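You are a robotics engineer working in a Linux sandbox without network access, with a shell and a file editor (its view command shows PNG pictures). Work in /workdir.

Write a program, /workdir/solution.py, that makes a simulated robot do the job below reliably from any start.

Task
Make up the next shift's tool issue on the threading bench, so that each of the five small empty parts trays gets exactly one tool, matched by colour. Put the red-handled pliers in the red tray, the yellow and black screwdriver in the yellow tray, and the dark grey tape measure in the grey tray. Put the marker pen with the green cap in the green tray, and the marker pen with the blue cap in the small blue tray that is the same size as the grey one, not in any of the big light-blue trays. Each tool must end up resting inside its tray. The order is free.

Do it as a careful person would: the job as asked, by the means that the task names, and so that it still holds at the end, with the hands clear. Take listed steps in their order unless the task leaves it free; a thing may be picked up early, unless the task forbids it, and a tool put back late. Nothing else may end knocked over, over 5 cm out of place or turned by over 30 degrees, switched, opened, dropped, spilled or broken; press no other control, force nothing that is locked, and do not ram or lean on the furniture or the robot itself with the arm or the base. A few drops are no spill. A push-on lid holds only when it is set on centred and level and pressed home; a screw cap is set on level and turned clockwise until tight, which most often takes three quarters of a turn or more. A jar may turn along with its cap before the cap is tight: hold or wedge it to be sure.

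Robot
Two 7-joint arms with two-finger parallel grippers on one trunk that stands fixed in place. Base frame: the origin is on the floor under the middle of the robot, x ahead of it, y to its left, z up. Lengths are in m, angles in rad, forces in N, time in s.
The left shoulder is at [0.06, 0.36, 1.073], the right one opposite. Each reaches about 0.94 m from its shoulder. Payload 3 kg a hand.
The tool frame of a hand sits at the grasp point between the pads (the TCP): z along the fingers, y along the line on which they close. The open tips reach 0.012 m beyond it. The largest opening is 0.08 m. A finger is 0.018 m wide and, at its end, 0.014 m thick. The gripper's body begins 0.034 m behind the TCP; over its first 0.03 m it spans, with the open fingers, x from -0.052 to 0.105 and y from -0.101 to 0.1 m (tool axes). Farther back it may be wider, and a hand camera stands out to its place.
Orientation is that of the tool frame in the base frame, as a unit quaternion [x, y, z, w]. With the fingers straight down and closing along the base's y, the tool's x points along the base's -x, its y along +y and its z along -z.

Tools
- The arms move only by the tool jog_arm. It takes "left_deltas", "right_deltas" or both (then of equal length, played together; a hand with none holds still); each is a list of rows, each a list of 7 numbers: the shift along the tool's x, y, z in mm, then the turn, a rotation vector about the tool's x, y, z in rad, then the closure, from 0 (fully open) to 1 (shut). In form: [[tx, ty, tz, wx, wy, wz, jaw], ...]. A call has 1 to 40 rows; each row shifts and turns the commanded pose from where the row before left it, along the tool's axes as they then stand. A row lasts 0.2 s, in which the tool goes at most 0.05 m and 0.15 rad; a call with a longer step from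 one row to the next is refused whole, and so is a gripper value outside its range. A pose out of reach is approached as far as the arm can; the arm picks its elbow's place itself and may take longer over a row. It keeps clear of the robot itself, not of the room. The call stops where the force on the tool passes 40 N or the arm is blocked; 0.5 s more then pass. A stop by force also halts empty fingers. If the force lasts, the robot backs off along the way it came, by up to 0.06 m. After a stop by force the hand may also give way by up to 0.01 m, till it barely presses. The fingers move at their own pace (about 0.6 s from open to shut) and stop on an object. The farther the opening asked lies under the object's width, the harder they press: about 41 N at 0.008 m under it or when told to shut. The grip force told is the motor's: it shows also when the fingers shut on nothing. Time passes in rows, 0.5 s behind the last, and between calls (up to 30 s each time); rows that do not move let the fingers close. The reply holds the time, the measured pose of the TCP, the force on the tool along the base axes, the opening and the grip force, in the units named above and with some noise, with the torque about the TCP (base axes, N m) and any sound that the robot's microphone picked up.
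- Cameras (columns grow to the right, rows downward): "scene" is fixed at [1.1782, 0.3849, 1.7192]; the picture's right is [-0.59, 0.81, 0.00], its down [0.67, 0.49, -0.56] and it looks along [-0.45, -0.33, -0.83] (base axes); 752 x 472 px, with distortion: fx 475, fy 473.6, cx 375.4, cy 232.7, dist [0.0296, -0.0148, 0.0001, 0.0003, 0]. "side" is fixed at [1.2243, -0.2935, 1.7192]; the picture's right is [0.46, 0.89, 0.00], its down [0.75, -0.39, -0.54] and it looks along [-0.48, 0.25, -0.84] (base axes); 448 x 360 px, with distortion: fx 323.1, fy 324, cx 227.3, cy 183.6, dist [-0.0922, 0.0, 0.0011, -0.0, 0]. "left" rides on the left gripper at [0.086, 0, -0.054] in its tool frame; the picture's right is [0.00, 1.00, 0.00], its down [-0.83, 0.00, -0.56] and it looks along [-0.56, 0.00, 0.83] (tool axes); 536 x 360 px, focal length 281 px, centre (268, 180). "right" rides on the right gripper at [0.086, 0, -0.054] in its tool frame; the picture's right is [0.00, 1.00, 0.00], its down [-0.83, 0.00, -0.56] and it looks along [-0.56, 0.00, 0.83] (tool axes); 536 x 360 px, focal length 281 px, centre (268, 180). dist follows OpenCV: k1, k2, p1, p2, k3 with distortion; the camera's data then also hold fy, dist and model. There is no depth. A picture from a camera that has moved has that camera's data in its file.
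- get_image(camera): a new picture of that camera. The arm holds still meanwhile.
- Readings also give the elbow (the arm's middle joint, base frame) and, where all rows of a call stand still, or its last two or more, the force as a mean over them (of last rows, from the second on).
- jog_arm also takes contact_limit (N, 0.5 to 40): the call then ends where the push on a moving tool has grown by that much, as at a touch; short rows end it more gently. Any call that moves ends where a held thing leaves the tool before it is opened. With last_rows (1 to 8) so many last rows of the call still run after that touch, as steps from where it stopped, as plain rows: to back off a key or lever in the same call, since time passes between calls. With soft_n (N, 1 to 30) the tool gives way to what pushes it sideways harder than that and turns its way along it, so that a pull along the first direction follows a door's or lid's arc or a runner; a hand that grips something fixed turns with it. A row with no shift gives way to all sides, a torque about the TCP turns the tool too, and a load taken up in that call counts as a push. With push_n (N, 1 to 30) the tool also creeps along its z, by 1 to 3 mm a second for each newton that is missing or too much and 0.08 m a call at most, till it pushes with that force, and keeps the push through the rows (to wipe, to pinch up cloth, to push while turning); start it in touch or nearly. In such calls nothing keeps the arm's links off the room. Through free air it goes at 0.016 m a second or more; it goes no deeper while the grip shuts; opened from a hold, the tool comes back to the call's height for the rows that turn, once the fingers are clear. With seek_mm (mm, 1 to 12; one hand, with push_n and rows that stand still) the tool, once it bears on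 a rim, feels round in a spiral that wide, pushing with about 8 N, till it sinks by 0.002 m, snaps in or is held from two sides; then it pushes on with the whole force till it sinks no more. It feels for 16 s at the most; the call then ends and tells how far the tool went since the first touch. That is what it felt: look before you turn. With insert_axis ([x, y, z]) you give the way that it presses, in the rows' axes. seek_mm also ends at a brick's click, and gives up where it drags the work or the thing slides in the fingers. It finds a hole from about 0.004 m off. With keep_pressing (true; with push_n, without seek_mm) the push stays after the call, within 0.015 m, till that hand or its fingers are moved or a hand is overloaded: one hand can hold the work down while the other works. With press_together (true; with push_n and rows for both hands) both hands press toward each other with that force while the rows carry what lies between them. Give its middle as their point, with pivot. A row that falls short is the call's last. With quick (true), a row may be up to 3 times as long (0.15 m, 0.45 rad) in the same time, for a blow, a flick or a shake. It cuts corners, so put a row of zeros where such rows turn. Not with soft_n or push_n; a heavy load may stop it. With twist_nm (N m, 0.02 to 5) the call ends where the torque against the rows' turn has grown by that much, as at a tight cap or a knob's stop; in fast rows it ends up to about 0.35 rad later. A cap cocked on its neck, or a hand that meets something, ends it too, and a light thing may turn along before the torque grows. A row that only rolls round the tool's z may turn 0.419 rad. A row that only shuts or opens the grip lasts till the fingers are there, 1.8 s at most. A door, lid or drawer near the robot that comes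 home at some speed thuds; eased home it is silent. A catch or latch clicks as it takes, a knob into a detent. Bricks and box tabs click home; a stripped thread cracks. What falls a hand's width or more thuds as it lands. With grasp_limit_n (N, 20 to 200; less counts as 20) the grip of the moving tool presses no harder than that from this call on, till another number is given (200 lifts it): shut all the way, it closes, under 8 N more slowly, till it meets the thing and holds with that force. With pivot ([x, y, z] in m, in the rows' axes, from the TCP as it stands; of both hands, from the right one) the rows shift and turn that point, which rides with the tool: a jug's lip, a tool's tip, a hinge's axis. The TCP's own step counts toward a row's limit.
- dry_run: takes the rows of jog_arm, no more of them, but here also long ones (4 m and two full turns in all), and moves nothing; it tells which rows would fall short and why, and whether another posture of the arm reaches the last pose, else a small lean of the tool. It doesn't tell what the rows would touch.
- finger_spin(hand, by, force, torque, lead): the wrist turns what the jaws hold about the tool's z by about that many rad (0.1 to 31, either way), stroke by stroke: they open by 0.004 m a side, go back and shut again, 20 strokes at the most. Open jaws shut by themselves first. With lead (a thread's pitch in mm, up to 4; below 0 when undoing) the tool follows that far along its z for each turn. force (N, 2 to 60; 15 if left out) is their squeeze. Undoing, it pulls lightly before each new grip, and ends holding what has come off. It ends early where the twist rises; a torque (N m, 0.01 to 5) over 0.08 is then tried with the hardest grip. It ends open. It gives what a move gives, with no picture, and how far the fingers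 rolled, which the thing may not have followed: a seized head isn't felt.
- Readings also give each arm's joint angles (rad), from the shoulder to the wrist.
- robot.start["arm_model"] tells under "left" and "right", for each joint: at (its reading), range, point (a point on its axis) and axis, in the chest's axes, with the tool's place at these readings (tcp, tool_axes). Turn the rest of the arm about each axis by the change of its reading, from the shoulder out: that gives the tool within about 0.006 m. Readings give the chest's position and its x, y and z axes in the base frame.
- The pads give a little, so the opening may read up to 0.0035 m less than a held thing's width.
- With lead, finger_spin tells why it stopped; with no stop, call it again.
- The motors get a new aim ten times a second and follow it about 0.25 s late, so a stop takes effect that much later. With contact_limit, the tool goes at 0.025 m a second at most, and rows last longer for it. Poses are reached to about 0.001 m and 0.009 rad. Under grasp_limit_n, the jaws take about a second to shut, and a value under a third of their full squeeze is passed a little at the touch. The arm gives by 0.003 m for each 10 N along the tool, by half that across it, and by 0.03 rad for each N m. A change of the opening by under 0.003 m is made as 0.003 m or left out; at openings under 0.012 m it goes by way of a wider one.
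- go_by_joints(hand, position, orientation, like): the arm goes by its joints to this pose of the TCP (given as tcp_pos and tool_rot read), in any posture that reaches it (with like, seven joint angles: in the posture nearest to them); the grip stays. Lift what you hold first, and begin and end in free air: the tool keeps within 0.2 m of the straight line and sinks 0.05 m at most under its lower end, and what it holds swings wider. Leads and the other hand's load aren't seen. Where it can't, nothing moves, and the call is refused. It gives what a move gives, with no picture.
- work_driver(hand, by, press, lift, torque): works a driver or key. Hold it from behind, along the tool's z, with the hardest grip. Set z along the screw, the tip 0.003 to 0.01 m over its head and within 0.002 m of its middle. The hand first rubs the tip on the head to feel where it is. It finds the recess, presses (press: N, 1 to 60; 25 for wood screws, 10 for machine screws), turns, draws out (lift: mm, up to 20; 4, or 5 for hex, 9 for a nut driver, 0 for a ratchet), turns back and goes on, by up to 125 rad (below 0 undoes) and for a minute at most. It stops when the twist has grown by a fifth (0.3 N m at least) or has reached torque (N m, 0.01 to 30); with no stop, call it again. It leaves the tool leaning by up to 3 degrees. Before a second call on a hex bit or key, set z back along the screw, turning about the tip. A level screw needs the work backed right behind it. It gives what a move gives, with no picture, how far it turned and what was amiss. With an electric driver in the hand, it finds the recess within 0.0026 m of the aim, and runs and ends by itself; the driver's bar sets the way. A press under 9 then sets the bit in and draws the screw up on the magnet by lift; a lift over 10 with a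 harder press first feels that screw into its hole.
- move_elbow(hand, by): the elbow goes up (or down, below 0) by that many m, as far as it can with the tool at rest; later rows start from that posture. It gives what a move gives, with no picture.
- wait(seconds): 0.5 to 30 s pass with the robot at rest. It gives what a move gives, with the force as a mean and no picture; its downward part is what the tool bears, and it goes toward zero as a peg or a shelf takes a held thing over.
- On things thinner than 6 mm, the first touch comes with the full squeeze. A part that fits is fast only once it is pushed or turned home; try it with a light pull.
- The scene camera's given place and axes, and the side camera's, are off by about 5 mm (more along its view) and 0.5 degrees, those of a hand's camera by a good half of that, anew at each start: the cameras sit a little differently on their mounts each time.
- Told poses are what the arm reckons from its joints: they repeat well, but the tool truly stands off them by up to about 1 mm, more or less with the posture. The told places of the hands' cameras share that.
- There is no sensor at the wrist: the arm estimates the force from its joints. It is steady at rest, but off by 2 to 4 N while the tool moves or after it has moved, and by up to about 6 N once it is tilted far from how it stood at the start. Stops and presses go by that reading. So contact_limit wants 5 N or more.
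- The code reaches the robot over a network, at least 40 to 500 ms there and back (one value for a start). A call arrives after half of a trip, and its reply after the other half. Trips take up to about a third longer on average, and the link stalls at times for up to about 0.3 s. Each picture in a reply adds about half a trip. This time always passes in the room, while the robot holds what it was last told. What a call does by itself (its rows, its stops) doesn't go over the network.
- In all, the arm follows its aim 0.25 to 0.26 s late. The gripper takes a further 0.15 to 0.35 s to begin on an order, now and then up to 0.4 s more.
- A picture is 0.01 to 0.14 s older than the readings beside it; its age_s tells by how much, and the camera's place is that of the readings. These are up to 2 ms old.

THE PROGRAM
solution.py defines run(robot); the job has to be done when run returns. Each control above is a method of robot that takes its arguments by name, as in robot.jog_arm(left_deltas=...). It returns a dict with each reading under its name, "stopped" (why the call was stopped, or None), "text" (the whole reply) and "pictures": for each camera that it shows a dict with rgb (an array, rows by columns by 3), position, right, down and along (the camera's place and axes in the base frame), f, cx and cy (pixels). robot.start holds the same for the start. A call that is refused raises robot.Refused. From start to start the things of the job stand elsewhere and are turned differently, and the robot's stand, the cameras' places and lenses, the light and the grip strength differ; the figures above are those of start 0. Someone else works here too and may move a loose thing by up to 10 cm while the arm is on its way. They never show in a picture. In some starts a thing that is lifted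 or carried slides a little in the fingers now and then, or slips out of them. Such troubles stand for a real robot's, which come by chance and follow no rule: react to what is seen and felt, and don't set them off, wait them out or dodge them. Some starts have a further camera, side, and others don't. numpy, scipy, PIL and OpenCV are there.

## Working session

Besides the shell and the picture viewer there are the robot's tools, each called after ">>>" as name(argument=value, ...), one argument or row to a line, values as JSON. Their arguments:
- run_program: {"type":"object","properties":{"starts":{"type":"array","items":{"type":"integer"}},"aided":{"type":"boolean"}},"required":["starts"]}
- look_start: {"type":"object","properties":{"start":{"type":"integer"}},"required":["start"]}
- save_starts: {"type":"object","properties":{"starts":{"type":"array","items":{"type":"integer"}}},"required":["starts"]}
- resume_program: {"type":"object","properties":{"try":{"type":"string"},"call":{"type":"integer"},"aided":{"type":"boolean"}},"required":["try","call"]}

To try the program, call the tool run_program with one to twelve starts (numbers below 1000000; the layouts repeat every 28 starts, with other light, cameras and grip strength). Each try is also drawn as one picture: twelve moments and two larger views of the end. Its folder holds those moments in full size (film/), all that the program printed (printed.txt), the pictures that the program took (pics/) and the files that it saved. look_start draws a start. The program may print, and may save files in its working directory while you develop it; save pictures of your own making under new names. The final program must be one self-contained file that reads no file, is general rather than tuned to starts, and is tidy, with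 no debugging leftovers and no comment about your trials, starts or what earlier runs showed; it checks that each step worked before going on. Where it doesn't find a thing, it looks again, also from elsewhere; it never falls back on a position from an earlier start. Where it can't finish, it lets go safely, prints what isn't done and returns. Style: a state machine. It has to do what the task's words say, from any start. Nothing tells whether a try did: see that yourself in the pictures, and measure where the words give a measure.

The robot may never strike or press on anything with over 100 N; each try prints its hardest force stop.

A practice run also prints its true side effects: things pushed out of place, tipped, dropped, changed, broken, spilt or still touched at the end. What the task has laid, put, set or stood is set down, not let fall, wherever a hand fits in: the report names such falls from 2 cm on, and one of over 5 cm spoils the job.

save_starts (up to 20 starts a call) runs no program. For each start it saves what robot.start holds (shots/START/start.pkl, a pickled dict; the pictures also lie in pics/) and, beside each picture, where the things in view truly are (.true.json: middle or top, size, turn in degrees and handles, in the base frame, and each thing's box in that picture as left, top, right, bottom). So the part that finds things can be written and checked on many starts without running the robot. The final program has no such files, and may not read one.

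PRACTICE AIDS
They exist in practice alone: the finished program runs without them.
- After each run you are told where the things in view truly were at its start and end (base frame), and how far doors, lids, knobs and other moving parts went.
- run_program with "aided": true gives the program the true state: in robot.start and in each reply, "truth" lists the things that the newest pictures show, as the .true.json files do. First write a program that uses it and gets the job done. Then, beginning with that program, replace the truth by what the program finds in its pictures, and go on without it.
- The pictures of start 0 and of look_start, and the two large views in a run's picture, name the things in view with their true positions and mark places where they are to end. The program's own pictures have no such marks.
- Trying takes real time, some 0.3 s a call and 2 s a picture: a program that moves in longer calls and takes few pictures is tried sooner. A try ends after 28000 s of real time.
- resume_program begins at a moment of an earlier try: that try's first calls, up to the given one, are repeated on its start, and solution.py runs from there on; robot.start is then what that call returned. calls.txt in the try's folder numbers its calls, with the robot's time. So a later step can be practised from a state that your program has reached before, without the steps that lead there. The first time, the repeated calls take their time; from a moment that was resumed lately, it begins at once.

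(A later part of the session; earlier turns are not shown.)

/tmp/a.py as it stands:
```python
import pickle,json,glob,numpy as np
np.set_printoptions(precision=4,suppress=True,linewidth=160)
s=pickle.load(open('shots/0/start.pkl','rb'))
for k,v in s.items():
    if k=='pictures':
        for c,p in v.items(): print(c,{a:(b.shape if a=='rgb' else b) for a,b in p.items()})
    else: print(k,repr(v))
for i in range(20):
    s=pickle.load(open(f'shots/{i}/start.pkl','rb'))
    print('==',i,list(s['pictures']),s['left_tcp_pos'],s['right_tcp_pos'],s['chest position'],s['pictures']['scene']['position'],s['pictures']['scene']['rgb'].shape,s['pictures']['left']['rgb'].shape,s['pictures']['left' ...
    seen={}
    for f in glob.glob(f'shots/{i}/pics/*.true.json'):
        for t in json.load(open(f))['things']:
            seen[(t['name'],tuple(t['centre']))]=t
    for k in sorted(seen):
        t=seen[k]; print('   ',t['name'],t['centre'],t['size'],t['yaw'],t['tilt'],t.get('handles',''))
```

View /workdir/v/m0.png

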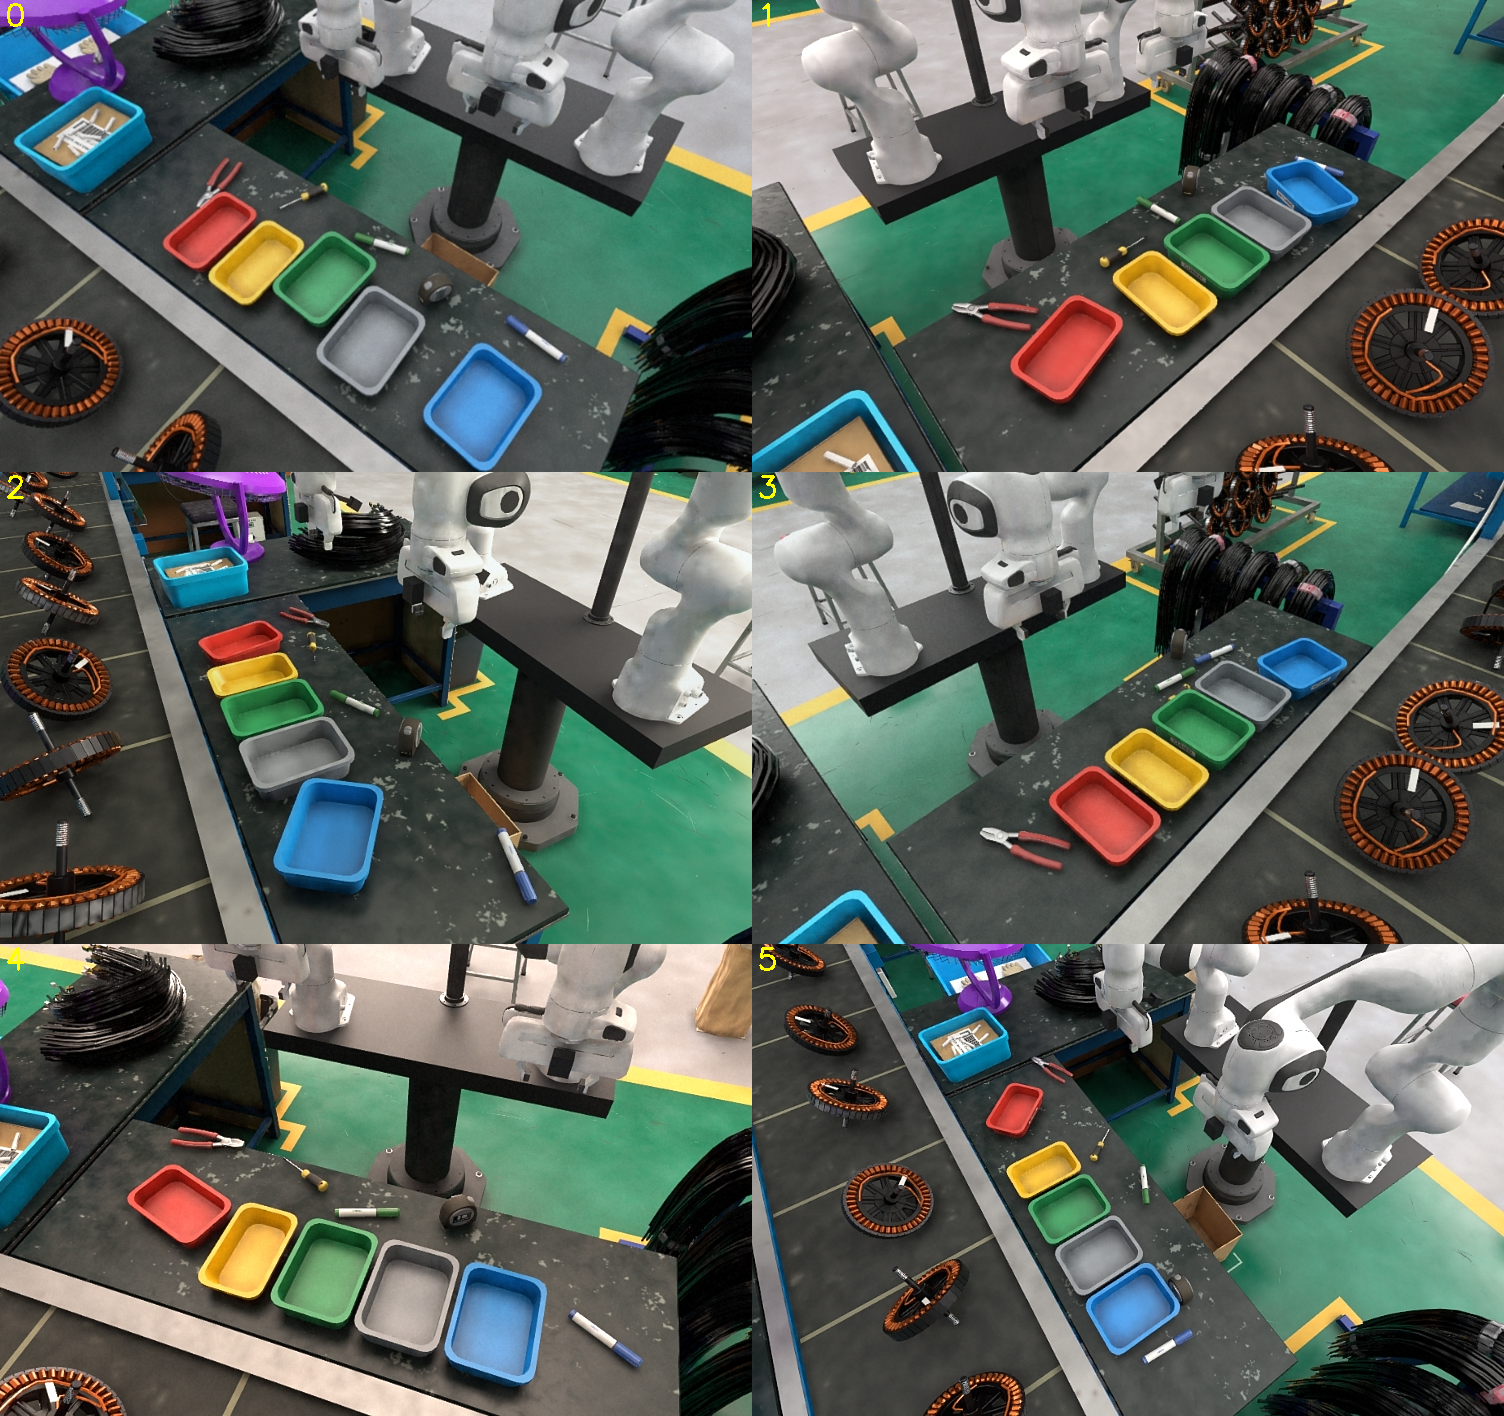

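View /workdir/v/m6.png

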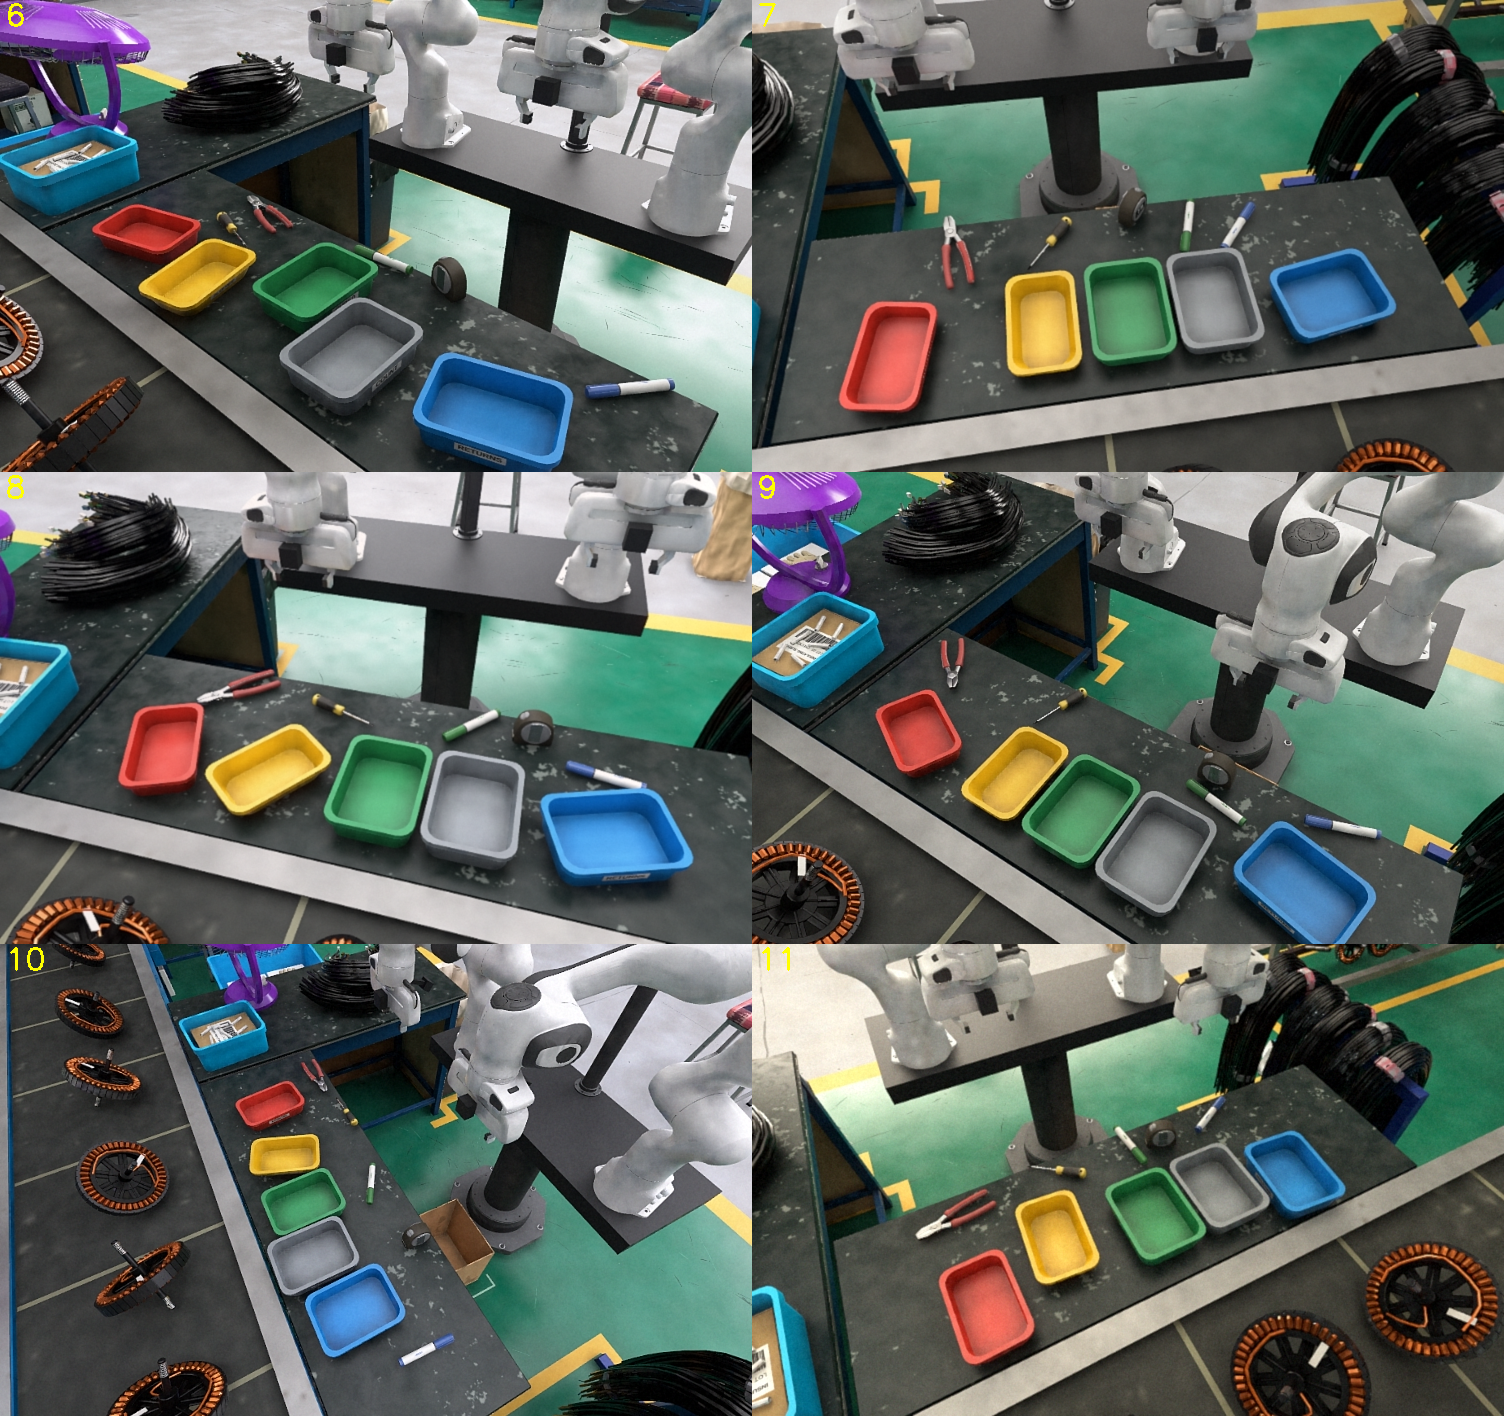

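>>> save_starts(
  starts=[20,21,22,23,24,25,26,27],
)

```text
shots/20: start.pkl, pics/000_scene.true.json, pics/000_right.true.json, pics/000_left.true.json, pics/000_side.true.json
shots/21: start.pkl, pics/000_scene.true.json, pics/000_right.true.json, pics/000_left.true.json, pics/000_side.true.json
shots/22: start.pkl, pics/000_scene.true.json, pics/000_right.true.json, pics/000_left.true.json, pics/000_side.true.json
shots/23: start.pkl, pics/000_scene.true.json, pics/000_right.true.json, pics/000_left.true.json, pics/000_side.true.json
shots/24: start.pkl, pics/000_scene.true.json, pics/000_right.true.json, pics/000_left.true.json, pics/000_side.true.json
shots/25: start.pkl, pics/000_scene.true.json, pics/000_right.true.json, pics/000_left.true.json, pics/000_side.true.json
shots/26: start.pkl, pics/000_scene.true.json, pics/000_right.true.json, pics/000_left.true.json, pics/000_side.true.json
shots/27: start.pkl, pics/000_scene.true.json, pics/000_right.true.json, pics/000_left.true.json, pics/000_side.true.json
```

```bash
cd /workdir; sed -i 's/for i in range(20)/for i in range(20,28)/' /tmp/a.py; python3 /tmp/a.py | sed -n '/^==/,$p'; python3 - <<'E'
import cv2,numpy as np
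ims=[cv2.imread(f'/workdir/shots/{i}/pics/000_{c}.png') for i,c in ((1,'right'),(3,'right'),(13,'right'),(2,'left'),(9,'left'),(11,'left'))]
cv2.imwrite('/workdir/v/h.png',cv2.resize(np.vstack([np.hstack(ims[j:j+2]) for j in (0,2,4)]),None,fx=1.3,fy=1.3,interpolation=cv2.INTER_CUBIC))
E
```

```text
== 20 ['scene', 'right', 'left', 'side'] [0.5974, 0.2716, 1.0879] [0.5585, -0.1679, 1.0393] [-0.0002, 0.0001, 1.073] [1.5765 0.1706 1.5158] (472, 752, 3) (360, 536, 3) 280.9
    cross screwdriver [0.709, -0.118, 0.761] [0.143, 0.024, 0.022] -48.0 0 [[0.683, -0.089, 0.76]]
    marker pen [0.659, 0.029, 0.759] [0.135, 0.02, 0.018] 85.0 0 
    marker pen [0.731, 0.565, 0.759] [0.135, 0.02, 0.018] -21.0 0 
    parts tray [0.737, -0.314, 0.77] [0.19, 0.12, 0.04] 43.0 0 
    parts tray [0.88, -0.11, 0.77] [0.19, 0.12, 0.04] 0.0 0 
    parts tray [0.88, 0.05, 0.775] [0.19, 0.14, 0.05] 0.0 0 
    parts tray [0.88, 0.21, 0.775] [0.19, 0.14, 0.05] 0.0 0 
    parts tray [0.904, 0.413, 0.775] [0.19, 0.14, 0.05] -158.0 0 
    pliers [0.722, -0.477, 0.758] [0.173, 0.04, 0.016] -13.0 1 [[0.684, -0.46, 0.757]]
    tape measure [0.709, 0.192, 0.783] [0.072, 0.032, 0.067] 154.0 1 
== 21 ['scene', 'right', 'left', 'side'] [0.544, 0.1826, 1.1026] [0.5502, -0.3014, 1.0895] [-0.0003, 0.0001, 1.0729] [1.2483 0.5047 1.7053] (472, 752, 3) (360, 536, 3) 280.9
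    cross screwdriver [0.64, -0.278, 0.761] [0.143, 0.024, 0.022] 74.0 0 [[0.629, -0.316, 0.76]]
    marker pen [0.697, 0.505, 0.759] [0.135, 0.02, 0.018] 87.0 0 
    marker pen [0.751, -0.115, 0.759] [0.135, 0.02, 0.018] 84.0 0 
    parts tray [0.825, -0.342, 0.77] [0.19, 0.12, 0.04] -19.0 0 
    parts tray [0.835, 0.068, 0.775] [0.19, 0.14, 0.05] 175.0 0 
    parts tray [0.87, 0.233, 0.775] [0.19, 0.14, 0.05] 2.0 0 
    parts tray [0.88, -0.16, 0.77] [0.19, 0.12, 0.04] 0.0 0 
    parts tray [0.912, 0.413, 0.775] [0.19, 0.14, 0.05] 164.0 0 
    pliers [0.717, -0.551, 0.758] [0.173, 0.04, 0.016] 83.0 1 [[0.704, -0.59, 0.757]]
    tape measure [0.634, 0.188, 0.783] [0.072, 0.032, 0.067] 74.0 1 
== 22 ['scene', 'right', 'left', 'side'] [0.6165, 0.2745, 1.0181] [0.6078, -0.295, 1.0348] [0.0001, 0.0, 1.073] [ 1.4314 -0.2295  1.7261] (472, 752, 3) (360, 536, 3) 280.9
    cross screwdriver [0.657, -0.114, 0.761] [0.143, 0.024, 0.022] 75.0 0 [[0.647, -0.152, 0.76]]
    marker pen [0.719, 0.443, 0.759] [0.135, 0.02, 0.018] -65.0 0 
    marker pen [0.735, -0.035, 0.759] [0.135, 0.02, 0.018] -79.0 0 
    parts tray [0.813, -0.378, 0.77] [0.19, 0.12, 0.04] 15.0 0 
    parts tray [0.826, -0.206, 0.77] [0.19, 0.12, 0.04] 1.0 0 
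    parts tray [0.88, -0.05, 0.775] [0.19, 0.14, 0.05] 0.0 0 
    parts tray [0.88, 0.11, 0.775] [0.19, 0.14, 0.05] 0.0 0 
    parts tray [0.895, 0.312, 0.775] [0.19, 0.14, 0.05] -85.0 0 
    pliers [0.801, -0.589, 0.758] [0.173, 0.04, 0.016] 50.0 1 [[0.77, -0.616, 0.757]]
    tape measure [0.708, 0.093, 0.783] [0.072, 0.032, 0.067] 92.0 1 
== 23 ['scene', 'right', 'left', 'side'] [0.4712, 0.2705, 1.0343] [0.6336, -0.2513, 1.0787] [0.0001, -0.0002, 1.073] [1.3782 0.1417 1.7834] (472, 752, 3) (360, 536, 3) 280.9
    cross screwdriver [0.671, -0.189, 0.761] [0.143, 0.024, 0.022] 170.0 0 [[0.71, -0.196, 0.76]]
    marker pen [0.634, -0.056, 0.759] [0.135, 0.02, 0.018] 102.0 0 
    marker pen [0.666, 0.586, 0.759] [0.135, 0.02, 0.018] -150.0 0 
    parts tray [0.855, 0.485, 0.775] [0.19, 0.14, 0.05] 93.0 0 
    parts tray [0.862, 0.214, 0.775] [0.19, 0.14, 0.05] 173.0 0 
    parts tray [0.865, -0.374, 0.77] [0.19, 0.12, 0.04] -144.0 0 
    parts tray [0.88, -0.11, 0.77] [0.19, 0.12, 0.04] 0.0 0 
    parts tray [0.88, 0.05, 0.775] [0.19, 0.14, 0.05] 0.0 0 
    pliers [0.676, -0.324, 0.758] [0.173, 0.04, 0.016] -119.0 1 [[0.702, -0.293, 0.757]]
    tape measure [0.657, 0.113, 0.783] [0.072, 0.032, 0.067] -90.0 1 
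== 24 ['scene', 'right', 'left', 'side'] [0.527, 0.2695, 1.1216] [0.4904, -0.161, 1.1162] [0.0002, 0.0, 1.0728] [1.29   0.5715 1.6262] (472, 752, 3) (360, 536, 3) 280.9
    cross screwdriver [0.69, -0.04, 0.761] [0.143, 0.024, 0.022] 128.0 0 [[0.714, -0.071, 0.76]]
    marker pen [0.637, 0.409, 0.759] [0.135, 0.02, 0.018] -109.0 0 
    marker pen [0.724, 0.184, 0.759] [0.135, 0.02, 0.018] 101.0 0 
    parts tray [0.832, 0.418, 0.775] [0.19, 0.14, 0.05] -99.0 0 
    parts tray [0.858, -0.156, 0.77] [0.19, 0.12, 0.04] 2.0 0 
    parts tray [0.88, 0.0, 0.775] [0.19, 0.14, 0.05] 0.0 0 
    parts tray [0.88, 0.16, 0.775] [0.19, 0.14, 0.05] 0.0 0 
    parts tray [0.938, -0.389, 0.77] [0.19, 0.12, 0.04] -84.0 0 
    pliers [0.74, -0.364, 0.758] [0.173, 0.04, 0.016] -123.0 1 [[0.769, -0.334, 0.757]]
    tape measure [0.645, 0.193, 0.783] [0.072, 0.032, 0.067] -122.0 1 
== 25 ['scene', 'right', 'left', 'side'] [0.521, 0.1713, 1.0923] [0.5647, -0.2268, 1.0924] [0.0001, -0.0, 1.0731] [ 1.4354 -0.4075  1.5004] (472, 752, 3) (360, 536, 3) 280.9
    cross screwdriver [0.654, -0.265, 0.761] [0.143, 0.024, 0.022] 54.0 0 [[0.631, -0.297, 0.76]]
    marker pen [0.663, 0.406, 0.759] [0.135, 0.02, 0.018] 42.0 0 
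    marker pen [0.699, -0.088, 0.759] [0.135, 0.02, 0.018] -79.0 0 
    parts tray [0.867, 0.353, 0.775] [0.19, 0.14, 0.05] -160.0 0 
    parts tray [0.88, -0.16, 0.77] [0.19, 0.12, 0.04] 0.0 0 
    parts tray [0.88, 0.0, 0.775] [0.19, 0.14, 0.05] 0.0 0 
    parts tray [0.88, 0.16, 0.775] [0.19, 0.14, 0.05] 0.0 0 
    parts tray [0.916, -0.365, 0.77] [0.19, 0.12, 0.04] -96.0 0 
    pliers [0.785, -0.474, 0.758] [0.173, 0.04, 0.016] 85.0 1 [[0.773, -0.513, 0.757]]
    tape measure [0.626, -0.001, 0.783] [0.072, 0.032, 0.067] -99.0 1 
== 26 ['scene', 'right', 'left', 'side'] [0.5259, 0.3078, 1.0383] [0.564, -0.1543, 1.069] [-0.0002, 0.0001, 1.0729] [ 1.0313 -0.5525  1.698 ] (472, 752, 3) (360, 536, 3) 280.9
    cross screwdriver [0.663, -0.11, 0.761] [0.143, 0.024, 0.022] 20.0 0 [[0.626, -0.123, 0.76]]
    marker pen [0.652, 0.402, 0.759] [0.135, 0.02, 0.018] -92.0 0 
    marker pen [0.748, 0.101, 0.759] [0.135, 0.02, 0.018] 83.0 0 
    parts tray [0.839, 0.475, 0.775] [0.19, 0.14, 0.05] 113.0 0 
    parts tray [0.863, -0.111, 0.77] [0.19, 0.12, 0.04] -178.0 0 
    parts tray [0.88, 0.05, 0.775] [0.19, 0.14, 0.05] 0.0 0 
    parts tray [0.88, 0.21, 0.775] [0.19, 0.14, 0.05] 0.0 0 
    parts tray [0.915, -0.303, 0.77] [0.19, 0.12, 0.04] 105.0 0 
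    pliers [0.704, -0.434, 0.758] [0.173, 0.04, 0.016] 26.0 1 [[0.665, -0.446, 0.757]]
    tape measure [0.622, -0.003, 0.783] [0.072, 0.032, 0.067] 91.0 0 
== 27 ['scene', 'right', 'left', 'side'] [0.5848, 0.2883, 1.1198] [0.4946, -0.1631, 1.0297] [-0.0, -0.0001, 1.0731] [1.0423 0.5241 1.7385] (472, 752, 3) (360, 536, 3) 280.9
    cross screwdriver [0.7, -0.16, 0.761] [0.143, 0.024, 0.022] -90.0 0 [[0.7, -0.12, 0.76]]
    marker pen [0.627, 0.444, 0.759] [0.135, 0.02, 0.018] -88.0 0 
    marker pen [0.724, 0.036, 0.759] [0.135, 0.02, 0.018] 80.0 0 
    parts tray [0.847, 0.348, 0.775] [0.19, 0.14, 0.05] -100.0 0 
    parts tray [0.88, -0.16, 0.77] [0.19, 0.12, 0.04] 0.0 0 
    parts tray [0.88, 0.0, 0.775] [0.19, 0.14, 0.05] 0.0 0 
    parts tray [0.88, 0.16, 0.775] [0.19, 0.14, 0.05] 0.0 0 
    parts tray [0.906, -0.374, 0.77] [0.19, 0.12, 0.04] -7.0 0 
    pliers [0.707, -0.448, 0.758] [0.173, 0.04, 0.016] -30.0 1 [[0.676, -0.421, 0.757]]
    tape measure [0.634, 0.086, 0.783] [0.072, 0.032, 0.067] 70.0 1 
```

View /workdir/v/h.png

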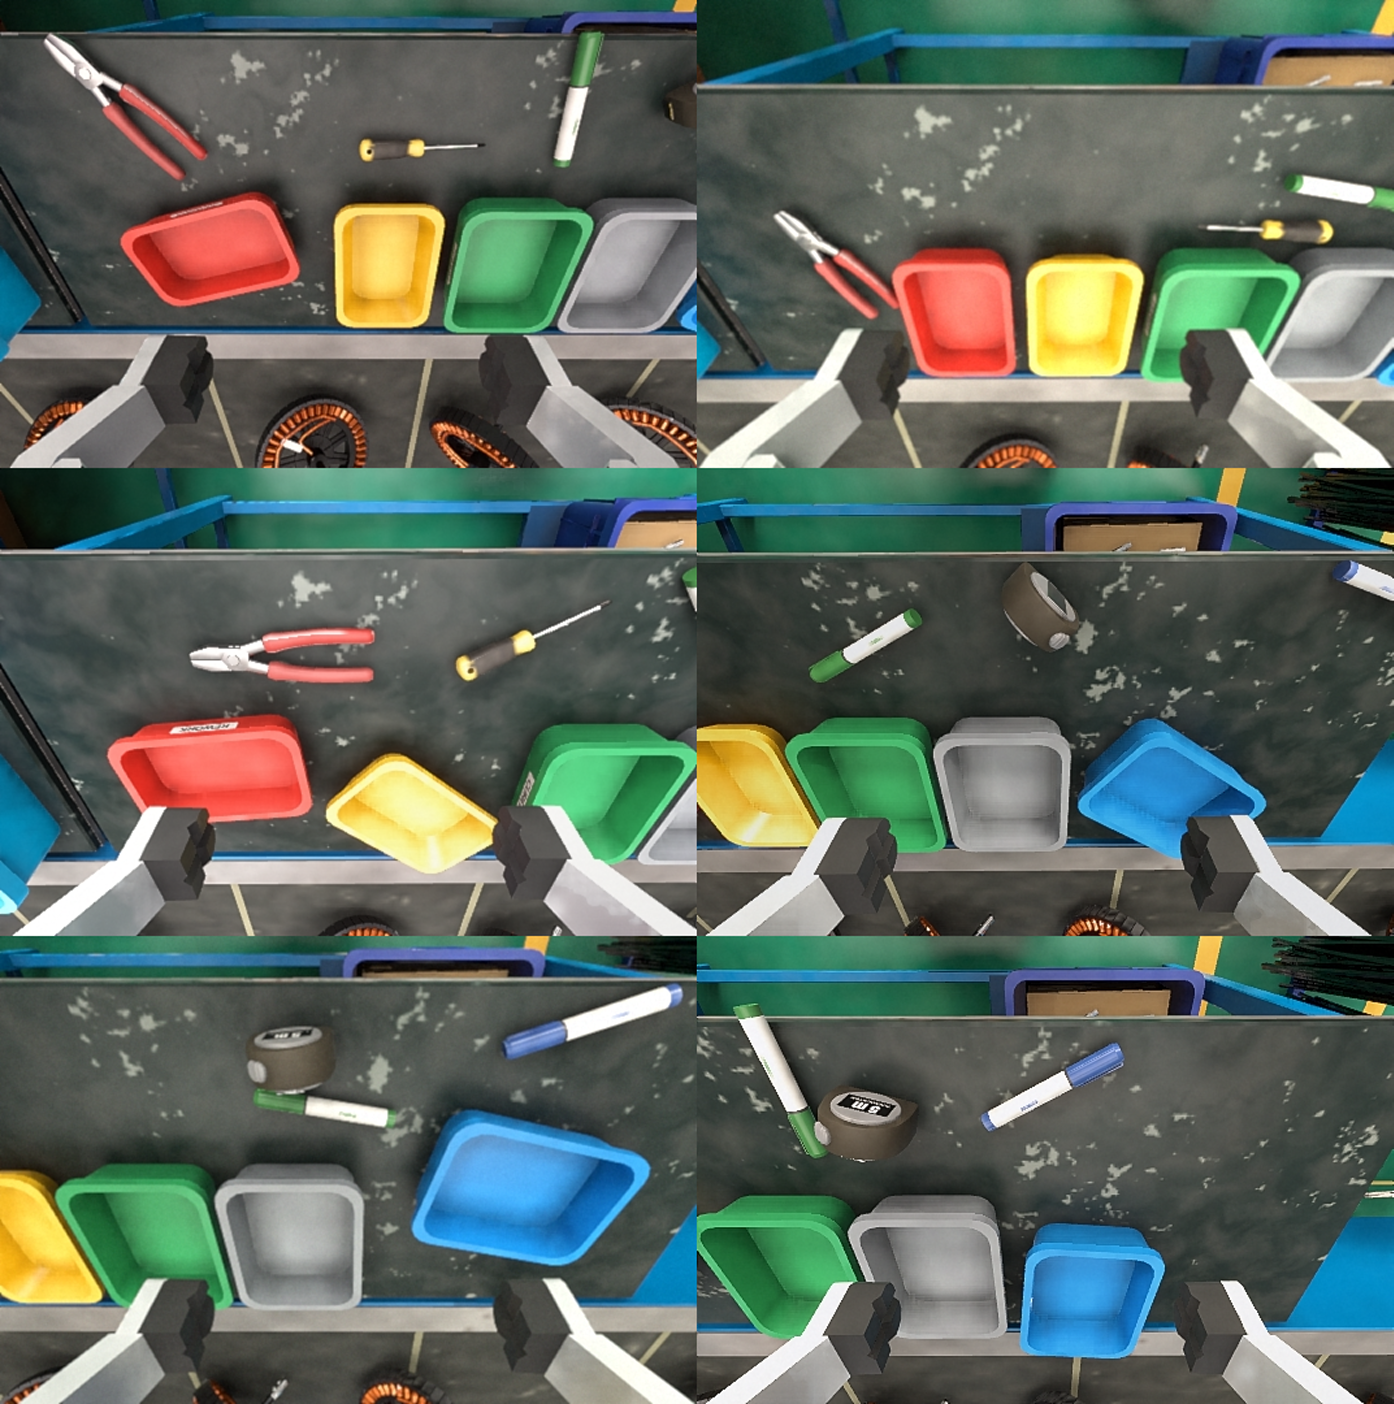

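```bash
mkdir -p /workdir/dev; cd /workdir/dev; cat > lib0.py <<'E'
import math, pickle, time
import numpy as np, cv2
from scipy.spatial.transform import Rotation as Rot
np.set_printoptions(precision=4,suppress=True,linewidth=160)
DOWN=np.diag([-1.,1,-1])
def rv(v): return Rot.from_rotvec(v).as_matrix()
def rz(a): return rv([0,0,a])
def orient(yaw,tilt=0,az=0):
    return rv(np.array([math.sin(az),-math.cos(az),0])*tilt)@rz(yaw)@DOWN
class Bot:
    def __init__(s,robot):
        s.r=robot; s.last=robot.start; s.log=[('start',robot.start)]; s.jaw={'left':0,'right':0}
    def pose(s,h):
        return np.array(s.last[h+'_tcp_pos']),Rot.from_quat(s.last[h+'_tool_rot']).as_matrix()
    def rows(s,h,p,R,step=.045,turn=.14):
        p0,R0=s.pose(h); w=Rot.from_matrix(R0.T@R).as_rotvec()
        n=max(1,math.ceil(np.linalg.norm(p-p0)/step),math.ceil(np.linalg.norm(w)/turn))
        return [[*map(float,1000*(R0@rv(w*i/n)).T@(p-p0)/n),*map(float,w/n),s.jaw[h]] for i in range(n)]
    def call(s,name,**k):
        r=getattr(s.r,name)(**k)
        s.log.append((name,r))
        if 'left_tcp_pos' in r: s.last=r
        return r
    def move(s,h,p,R,step=.045,turn=.14,**k):
        p=np.array(p,float)
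        rows=s.rows(h,p,R,step,turn)
        for i in range(0,len(rows),40):
            r=s.call('jog_arm',**{h+'_deltas':rows[i:i+40]},**k)
            if r['stopped']: break
        q,Q=s.pose(h)
        print('move',h,p,'->',q,'rot err %.3f'%Rot.from_matrix(Q.T@R).magnitude(),r['stopped'],'F',r[h+'_wrist_force'],'gap',r[h+'_finger_gap'],'q',r[h+'_joint angles'],'t',r['clock'],list(r.get('pictures',{})))
        return r
    def grip(s,h,j,**k):
        s.jaw[h]=j
        r=s.call('jog_arm',**{h+'_deltas':[[0,0,0,0,0,0,j]]},**k)
        print('grip',j,r[h+'_finger_gap'],r[h+'_grasp_force'],r['stopped'],r['clock']); return r
    def shot(s,c):
        return s.call('get_image',camera=c)
    def save(s,n='log.pkl'): pickle.dump(s.log,open(n,'wb'))
E
cat > e1.py <<'E'
def run(robot):
    b=Bot(robot); h='right'
    print([a for a in dir(robot) if not a.startswith('_')])
    r=b.move(h,[.62,-.3,1.0],DOWN); print(r['text']); print(list(r))
    r=b.shot(h); print(r['text'],list(r))
    r=robot.dry_run(right_deltas=[[-350,0,200,0,0,0,0]]); print(r)
    # camera straight down
    R=orient(0,-.596)
    b.move(h,[.65,-.29,.85],R); b.shot(h)
    b.move(h,[.64,-.06,.85],R); b.shot(h)
    b.move(h,[.62,-.29,.95],DOWN)
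    b.move(h,[.62,-.29,.95],orient(-1.55)); b.shot(h)
    b.move(h,[.62,-.29,.95],orient(-3.1)); b.shot(h)
    R=orient(-3.1,.596)
    b.move(h,[.795,-.375,.90],R); b.shot(h)
    b.move(h,[.795,-.375,.85],R); b.shot(h)
    b.move(h,[.86,-.15,.90],R); b.shot(h)
    b.move(h,[.83,.0,.90],R); b.shot(h)
    b.move(h,[.62,-.29,.95],orient(-3.1))
    h='left'
    R=orient(0,-.596)
    b.move(h,[.63,.238,.89],R); b.shot(h)
    b.move(h,[.63,.107,.87],R); b.shot(h)
    b.move(h,[.60,.238,.89],orient(0)); b.shot(h)
    b.move(h,[.66,.238,.89],orient(1.13)); b.shot(h)
    b.move(h,[.66,.238,.89],orient(-.44)); b.shot(h)
    b.move(h,[.66,.238,.89],orient(-2.0)); b.shot(h)
    b.grip(h,1); b.shot(h)
    b.shot('scene'); b.shot('side')
    b.save()
E
cat lib0.py e1.py > ../solution.py
```

```text
(no output)
```

>>> run_program(
  starts=[13],
  aided=true,
)

```text
start 13: the program ran to its end; ended at 40 s after 37 calls; force stops 0; side effects: none; picture: runs/003_start13/film.png
truly, at the start (base frame, m): pliers middle [0.692, -0.291, 0.758], turned -90.0 degrees; parts tray middle [0.836, -0.375, 0.77], turned -84.0 degrees; cross screwdriver middle [0.681, -0.059, 0.761], turned 118.0 degrees; parts tray middle [0.91, -0.148, 0.77], turned 49.0 degrees; marker pen middle [0.674, 0.107, 0.759], turned 43.0 degrees; parts tray middle [0.88, 0.05, 0.775], turned 0.0 degrees; tape measure middle [0.669, 0.238, 0.783], turned -25.0 degrees; parts tray middle [0.88, 0.21, 0.775], turned 0.0 degrees; marker pen middle [0.803, 0.588, 0.759], turned -179.0 degrees; parts tray middle [0.769, 0.383, 0.775], turned 176.0 degrees
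truly, at the end (base frame, m): pliers middle [0.692, -0.291, 0.758], turned -90.0 degrees; parts tray middle [0.836, -0.375, 0.77], turned -84.0 degrees; cross screwdriver middle [0.681, -0.059, 0.761], turned 118.0 degrees; parts tray middle [0.91, -0.148, 0.77], turned 49.0 degrees; marker pen middle [0.674, 0.107, 0.759], turned 43.0 degrees; parts tray middle [0.88, 0.05, 0.775], turned 0.0 degrees; tape measure middle [0.669, 0.238, 0.783], turned -25.0 degrees; parts tray middle [0.88, 0.21, 0.775], turned 0.0 degrees; marker pen middle [0.803, 0.588, 0.759], turned -179.0 degrees; parts tray middle [0.769, 0.383, 0.775], turned 176.0 degrees
0.7, -1.2, -0.9] gap 0.0799 q [0.318, 0.977, 0.145, 1.11, 0.115, 1.607, 0.405] t 6.4 []
move right [ 0.62 -0.29  0.95] -> [ 0.6202 -0.2887  0.9491] rot err 0.006 None F [0.7, 0.2, -1.0] gap 0.0799 q [0.119, 0.201, 0.009, 2.147, -0.003, 0.791, 0.131] t 9.1 []
move right [ 0.62 -0.29  0.95] -> [ 0.6196 -0.2906  0.9498] rot err 0.006 None F [1.0, -0.4, -1.0] gap 0.0799 q [0.257, 0.202, -0.136, 2.143, 0.042, 0.801, 1.639] t 12.9 []
move right [ 0.62 -0.29  0.95] -> [ 0.6195 -0.291   0.9503] rot err 0.359 None F [0.8, 0.0, -1.5] gap 0.0799 q [1.367, 1.566, -1.752, 2.026, 1.482, 1.733, 2.072] t 16.8 []
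move right [ 0.795 -0.375  0.9  ] -> [ 0.6277 -0.296   0.9474] rot err 0.664 None F [0.3, 0.6, -0.9] gap 0.0799 q [1.328, 1.693, -1.805, 2.028, 1.606, 1.819, 2.07] t 18.0 []
move right [ 0.795 -0.375  0.85 ] -> [ 0.6358 -0.3007  0.9425] rot err 0.639 None F [0.2, 1.3, -0.9] gap 0.0799 q [1.319, 1.691, -1.789, 2.026, 1.63, 1.785, 2.073] t 19.7 []
move right [ 0.86 -0.15  0.9 ] -> [ 0.6366 -0.2999  0.9426] rot err 0.639 None F [0.6, -0.5, -0.5] gap 0.0799 q [1.339, 1.585, -1.737, 2.023, 1.557, 1.693, 2.072] t 20.8 []
move right [0.83 0.   0.9 ] -> [ 0.6366 -0.3001  0.9426] rot err 0.639 None F [0.6, -0.5, -0.6] gap 0.0799 q [1.339, 1.587, -1.737, 2.023, 1.557, 1.693, 2.072] t 21.7 []
move right [ 0.62 -0.29  0.95] -> [ 0.6351 -0.3017  0.9428] rot err 0.351 None F [0.4, 0.4, -1.3] gap 0.0799 q [1.314, 1.712, -1.801, 2.03, 1.646, 1.805, 2.072] t 22.7 []
move left [0.63  0.238 0.89 ] -> [0.6295 0.2388 0.8911] rot err 0.005 None F [-0.4, -0.9, 1.1] gap 0.0799 q [0.126, 0.681, 0.063, 1.511, 0.068, 1.538, 0.166] t 24.3 []
move left [0.63  0.107 0.87 ] -> [0.6305 0.1074 0.8689] rot err 0.003 None F [-1.9, 0.4, 0.4] gap 0.0799 q [0.264, 0.838, 0.126, 1.306, 0.112, 1.564, 0.34] t 26.4 []
move left [0.6   0.238 0.89 ] -> [0.5999 0.2366 0.8896] rot err 0.004 None F [0.7, -1.3, 1.7] gap 0.0799 q [0.194, 0.286, 0.03, 2.206, -0.014, 0.651, 0.232] t 29.0 []
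move left [0.66  0.238 0.89 ] -> [0.6597 0.2383 0.8899] rot err 0.009 None F [0.3, -0.7, 0.6] gap 0.0799 q [0.342, 0.431, -0.148, 1.979, 0.091, 0.742, 1.279] t 31.6 []
move left [0.66  0.238 0.89 ] -> [0.6602 0.2381 0.8907] rot err 0.012 None F [-0.6, -0.7, 1.5] gap 0.0799 q [0.089, 0.426, 0.115, 1.984, -0.075, 0.731, -0.201] t 34.7 []
move left [0.66  0.238 0.89 ] -> [0.6599 0.2388 0.8887] rot err 0.005 None F [0.4, -1.2, 0.2] gap 0.0799 q [-0.162, 0.459, 0.377, 1.976, -0.241, 0.75, -1.639] t 37.9 []
grip 1 0.0 32.3 None 39.7
```

```bash
cd /workdir; ls runs/003_start13 runs/003_start13/pics; head -c 5000 runs/003_start13/printed.txt; cat runs/003_start13/calls.txt | head -10
```

```text
runs/003_start13:
calls.txt
film
film.png
log.pkl
pics
printed.txt
solution.py

runs/003_start13/pics:
000_left.json
000_left.png
000_right.json
000_right.png
000_scene.json
000_scene.png
000_side.json
000_side.png
002_right.json
002_right.png
005_right.json
005_right.png
008_right.json
008_right.png
012_right.json
012_right.png
014_right.json
014_right.png
017_right.json
017_right.png
019_right.json
019_right.png
021_right.json
021_right.png
023_right.json
023_right.png
027_left.json
027_left.png
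029_left.json
029_left.png
031_left.json
031_left.png
034_left.json
034_left.png
036_left.json
036_left.png
039_left.json
039_left.png
041_left.json
041_left.png
042_scene.json
042_scene.png
043_side.json
043_side.png
['Refused', 'start']
move right [ 0.62 -0.3   1.  ] -> [ 0.6204 -0.2983  0.9999] rot err 0.000 None F [0.5, -1.2, -0.7] gap 0.0799 q [0.082, 0.126, 0.028, 2.103, -0.005, 0.915, 0.113] t 1.7 []
clock: 1.7
left_tcp_pos: [0.519, 0.2327, 1.0341]
left_tool_rot: [0.003, 1.0, 0.001, 0.001]
left_wrist_force: [0.2, -0.7, 0.4]
left_moment: [0.04, 0.21, 0.0]
left_finger_gap: 0.0799
left_grasp_force: 0.0
left_joint angles: [0.173, -0.169, 0.094, 2.363, 0.017, 0.946, 0.251]
left_elbow: [0.0859, 0.3479, 1.398]
right_tcp_pos: [0.6204, -0.2983, 0.9999]
right_tool_rot: [0.0, 1.0, 0.0, 0.0]
right_wrist_force: [0.5, -1.2, -0.7]
right_moment: [0.05, 0.07, -0.05]
right_finger_gap: 0.0799
right_grasp_force: 0.1
right_joint angles: [0.082, 0.126, 0.028, 2.103, -0.005, 0.915, 0.113]
right_elbow: [0.1809, -0.3481, 1.376]
right joints allow a turn about the tool's z of: [1.92, -3.665]
chest position: [-0.0, -0.0003, 1.0731]
chest axes: [[1.0, 0.0, 0.0001], [0.0, 1.0, 0.0001], [-0.0001, -0.0001, 1.0]]
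['stopped', 'text', 'clock', 'left_tcp_pos', 'left_tool_rot', 'left_wrist_force', 'left_moment', 'left_finger_gap', 'left_grasp_force', 'left_joint angles', 'left_elbow', 'right_tcp_pos', 'right_tool_rot', 'right_wrist_force', 'right_moment', 'right_finger_gap', 'right_grasp_force', 'right_joint angles', 'right_elbow', "right joints allow a turn about the tool's z of", 'chest position', 'chest axes', 'truth', 'pictures']
taken ['stopped', 'text', 'taken', 'truth', 'pictures']
{'stopped': None, 'text': 'right hand would fall short: row 1 (row 1: the arm is stretched; short by 0.121 m and 0.0 rad; no clear posture reaches the last pose from here)', 'right hand would fall short': 'row 1 (row 1: the arm is stretched; short by 0.121 m and 0.0 rad; no clear posture reaches the last pose from here)', 'truth': [{'name': 'pliers', 'centre': [0.692, -0.291, 0.758], 'size': [0.173, 0.04, 0.016], 'yaw': -90.0, 'tilt': 1, 'foot_top_z': [0.748, 0.767], 'handles': [[0.7, -0.251, 0.757]]}, {'name': 'parts tray', 'centre': [0.836, -0.375, 0.77], 'size': [0.19, 0.12, 0.04], 'yaw': -84.0, 'tilt': 0, 'foot_top_z': [0.75, 0.79]}, {'name': 'cross screwdriver', 'centre': [0.681, -0.059, 0.761], 'size': [0.143, 0.024, 0.022], 'yaw': 118.0, 'tilt': 0, 'foot_top_z': [0.75, 0.772], 'handles': [[0.699, -0.094, 0.76]]}, {'name': 'parts tray', 'centre': [0.91, -0.148, 0.77], 'size': [0.19, 0.12, 0.04], 'yaw': 49.0, 'tilt': 0, 'foot_top_z': [0.75, 0.79]}, {'name': 'marker pen', 'centre': [0.674, 0.107, 0.759], 'size': [0.135, 0.02, 0.018], 'yaw': 43.0, 'tilt': 0, 'foot_top_z': [0.75, 0.768]}, {'name': 'parts tray', 'centre': [0.88, 0.05, 0.775], 'size': [0.19, 0.14, 0.05], 'yaw': 0.0, 'tilt': 0, 'foot_top_z': [0.75, 0.8]}, {'name': 'tape measure', 'centre': [0.669, 0.238, 0.783], 'size': [0.072, 0.032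, 0.067], 'yaw': -25.0, 'tilt': 1, 'foot_top_z': [0.75, 0.817]}, {'name': 'parts tray', 'centre': [0.88, 0.21, 0.775], 'size': [0.19, 0.14, 0.05], 'yaw': 0.0, 'tilt': 0, 'foot_top_z': [0.75, 0.8]}, {'name': 'marker pen', 'centre': [0.803, 0.588, 0.759], 'size': [0.135, 0.02, 0.018], 'yaw': -179.0, 'tilt': 0, 'foot_top_z': [0.75, 0.768]}, {'name': 'parts tray', 'centre': [0.769, 0.383, 0.775], 'size': [0.19, 0.14, 0.05], 'yaw': 176.0, 'tilt': 0, 'foot_top_z': [0.75, 0.8]}], 'pictures': {}}
move right [ 0.65 -0.29  0.85] -> [ 0.6498 -0.2916  0.8503] rot err 0.002 None F [0.7, -0.4, 0.1] gap 0.0799 q [0.07, 0.784, 0.037, 1.44, 0.035, 1.511, 0.089] t 4.4 []
move right [ 0.64 -0.06  0.85] -> [ 0.6398 -0.0604  0.8498] rot err 0.004 None F [0.7, -1.2, -0.9] gap 0.0799 q [0.318, 0.977, 0.145, 1.11, 0.115, 1.607, 0.405] t 6.4 []
move right [ 0.62 -0.29  0.95] -> [ 0.6202 -0.2887  0.9491] rot err 0.006 None F [0.7, 0.2, -1.0] gap 0.0799 q [0.119, 0.201, 0.009, 2.147, -0.003, 0.791, 0.131] t 9.1 []
move right [ 0.62 -0.29  0.95] -> [ 0.6196 -0.2906  0.9498] rot err 0.006 None F [1.0, -0.4, -1.0] gap 0.0799 q [0.257, 0.202, -0.136, 2.143, 0.042, 0.801, 1.639] t 12.9 []
move right [ 0.62 -0.29  0.95] -> [ 0.6195 -0.291   0.9503] rot err 0.359 None F [0.8, 0.0, -1.5] gap 0.0799 q [1.367, 1.566, -1.752, 2.026, 1.482, 1.733, 2.072] t 16.8 []
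move right [ 0.795 -0.375  0.9  ] -> [ 0.6277 -0.296   0.9474] rot err 0.664 None F [0.3, 0.6, -0.9] gap 0.0799 q [1.328, 1.693, -1.805, 2.028, 1.606, 1.819, 2.07] t 18.0 []
move right [ 0.795 -0.375  0.85 ] -> [ 0.6358 -0.3007  0.9425] rot err 0.639 None F [0.2, 1.3, -0.9] gap 0.0799 q [1.319, 1.691, -1.789, 2.026, 1.63, 1.785, 2.073] t 19.7 []
move right [ 0.86 -0.15  0.9 ] -> [ 0.6366 -0.2999  0.9426] rot err 0.639 None F [0.6, -0.5, -0.5] gap 0.0799 q [1.339, 1.585, -1.737, 2.023, 1.557, 1.693, 2.072] t 20.8 []
move right [0.83 0.   0.9 ] -> [ 0.6366 -0.3001  0.9426] rot err 0.639 None F [0.6, -0.5, -0.6] gap 0.0799 q [1.339, 1.587, -1.737, 2.023, 1.557, 1.693, 2.072] t 21.7 []
move right [ 0.62 -0.29  0.95] -> [ 0.6351 -0.3017  0.9428] rot err 0.351 None F [0.4, 0.4, -1.3] gap 0.0799 q [1.314, 1.712, -1.801, 2.03, 1.646, 1.805, 2.072] t 22.7 []1 1.7 s jog_arm
2 1.9 s get_image
3 2.0 s dry_run
4 4.4 s jog_arm
5 4.5 s get_image
6 6.4 s jog_arm
7 6.5 s get_image
8 9.1 s jog_arm
9 12.9 s jog_arm
10 13.0 s get_image
```

```bash
cd /workdir; cat > dev/mont.py <<'E'
import sys,cv2,numpy as np
out=sys.argv[1]; cols=int(sys.argv[2]); sc=float(sys.argv[3]); fs=sys.argv[4:]
ims=[]
for f in fs:
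    im=cv2.imread(f)
    if ims: im=cv2.resize(im,ims[0].shape[1::-1],interpolation=cv2.INTER_CUBIC if sc>=1 else cv2.INTER_AREA)
    else: im=cv2.resize(im,None,fx=sc,fy=sc,interpolation=cv2.INTER_CUBIC if sc>=1 else cv2.INTER_AREA)
    cv2.putText(im,f.split('/')[-1][:-4],(3,14),0,.5,(0,255,255),1); ims.append(im)
while len(ims)%cols: ims.append(ims[0]*0)
cv2.imwrite(out,np.vstack([np.hstack(ims[j:j+cols]) for j in range(0,len(ims),cols)]))
E
P=runs/003_start13/pics; python3 dev/mont.py v/a.png 2 1.4 $P/005_right.png $P/008_right.png $P/027_left.png $P/031_left.png $P/036_left.png $P/041_left.png
```

```text
(no output)
```

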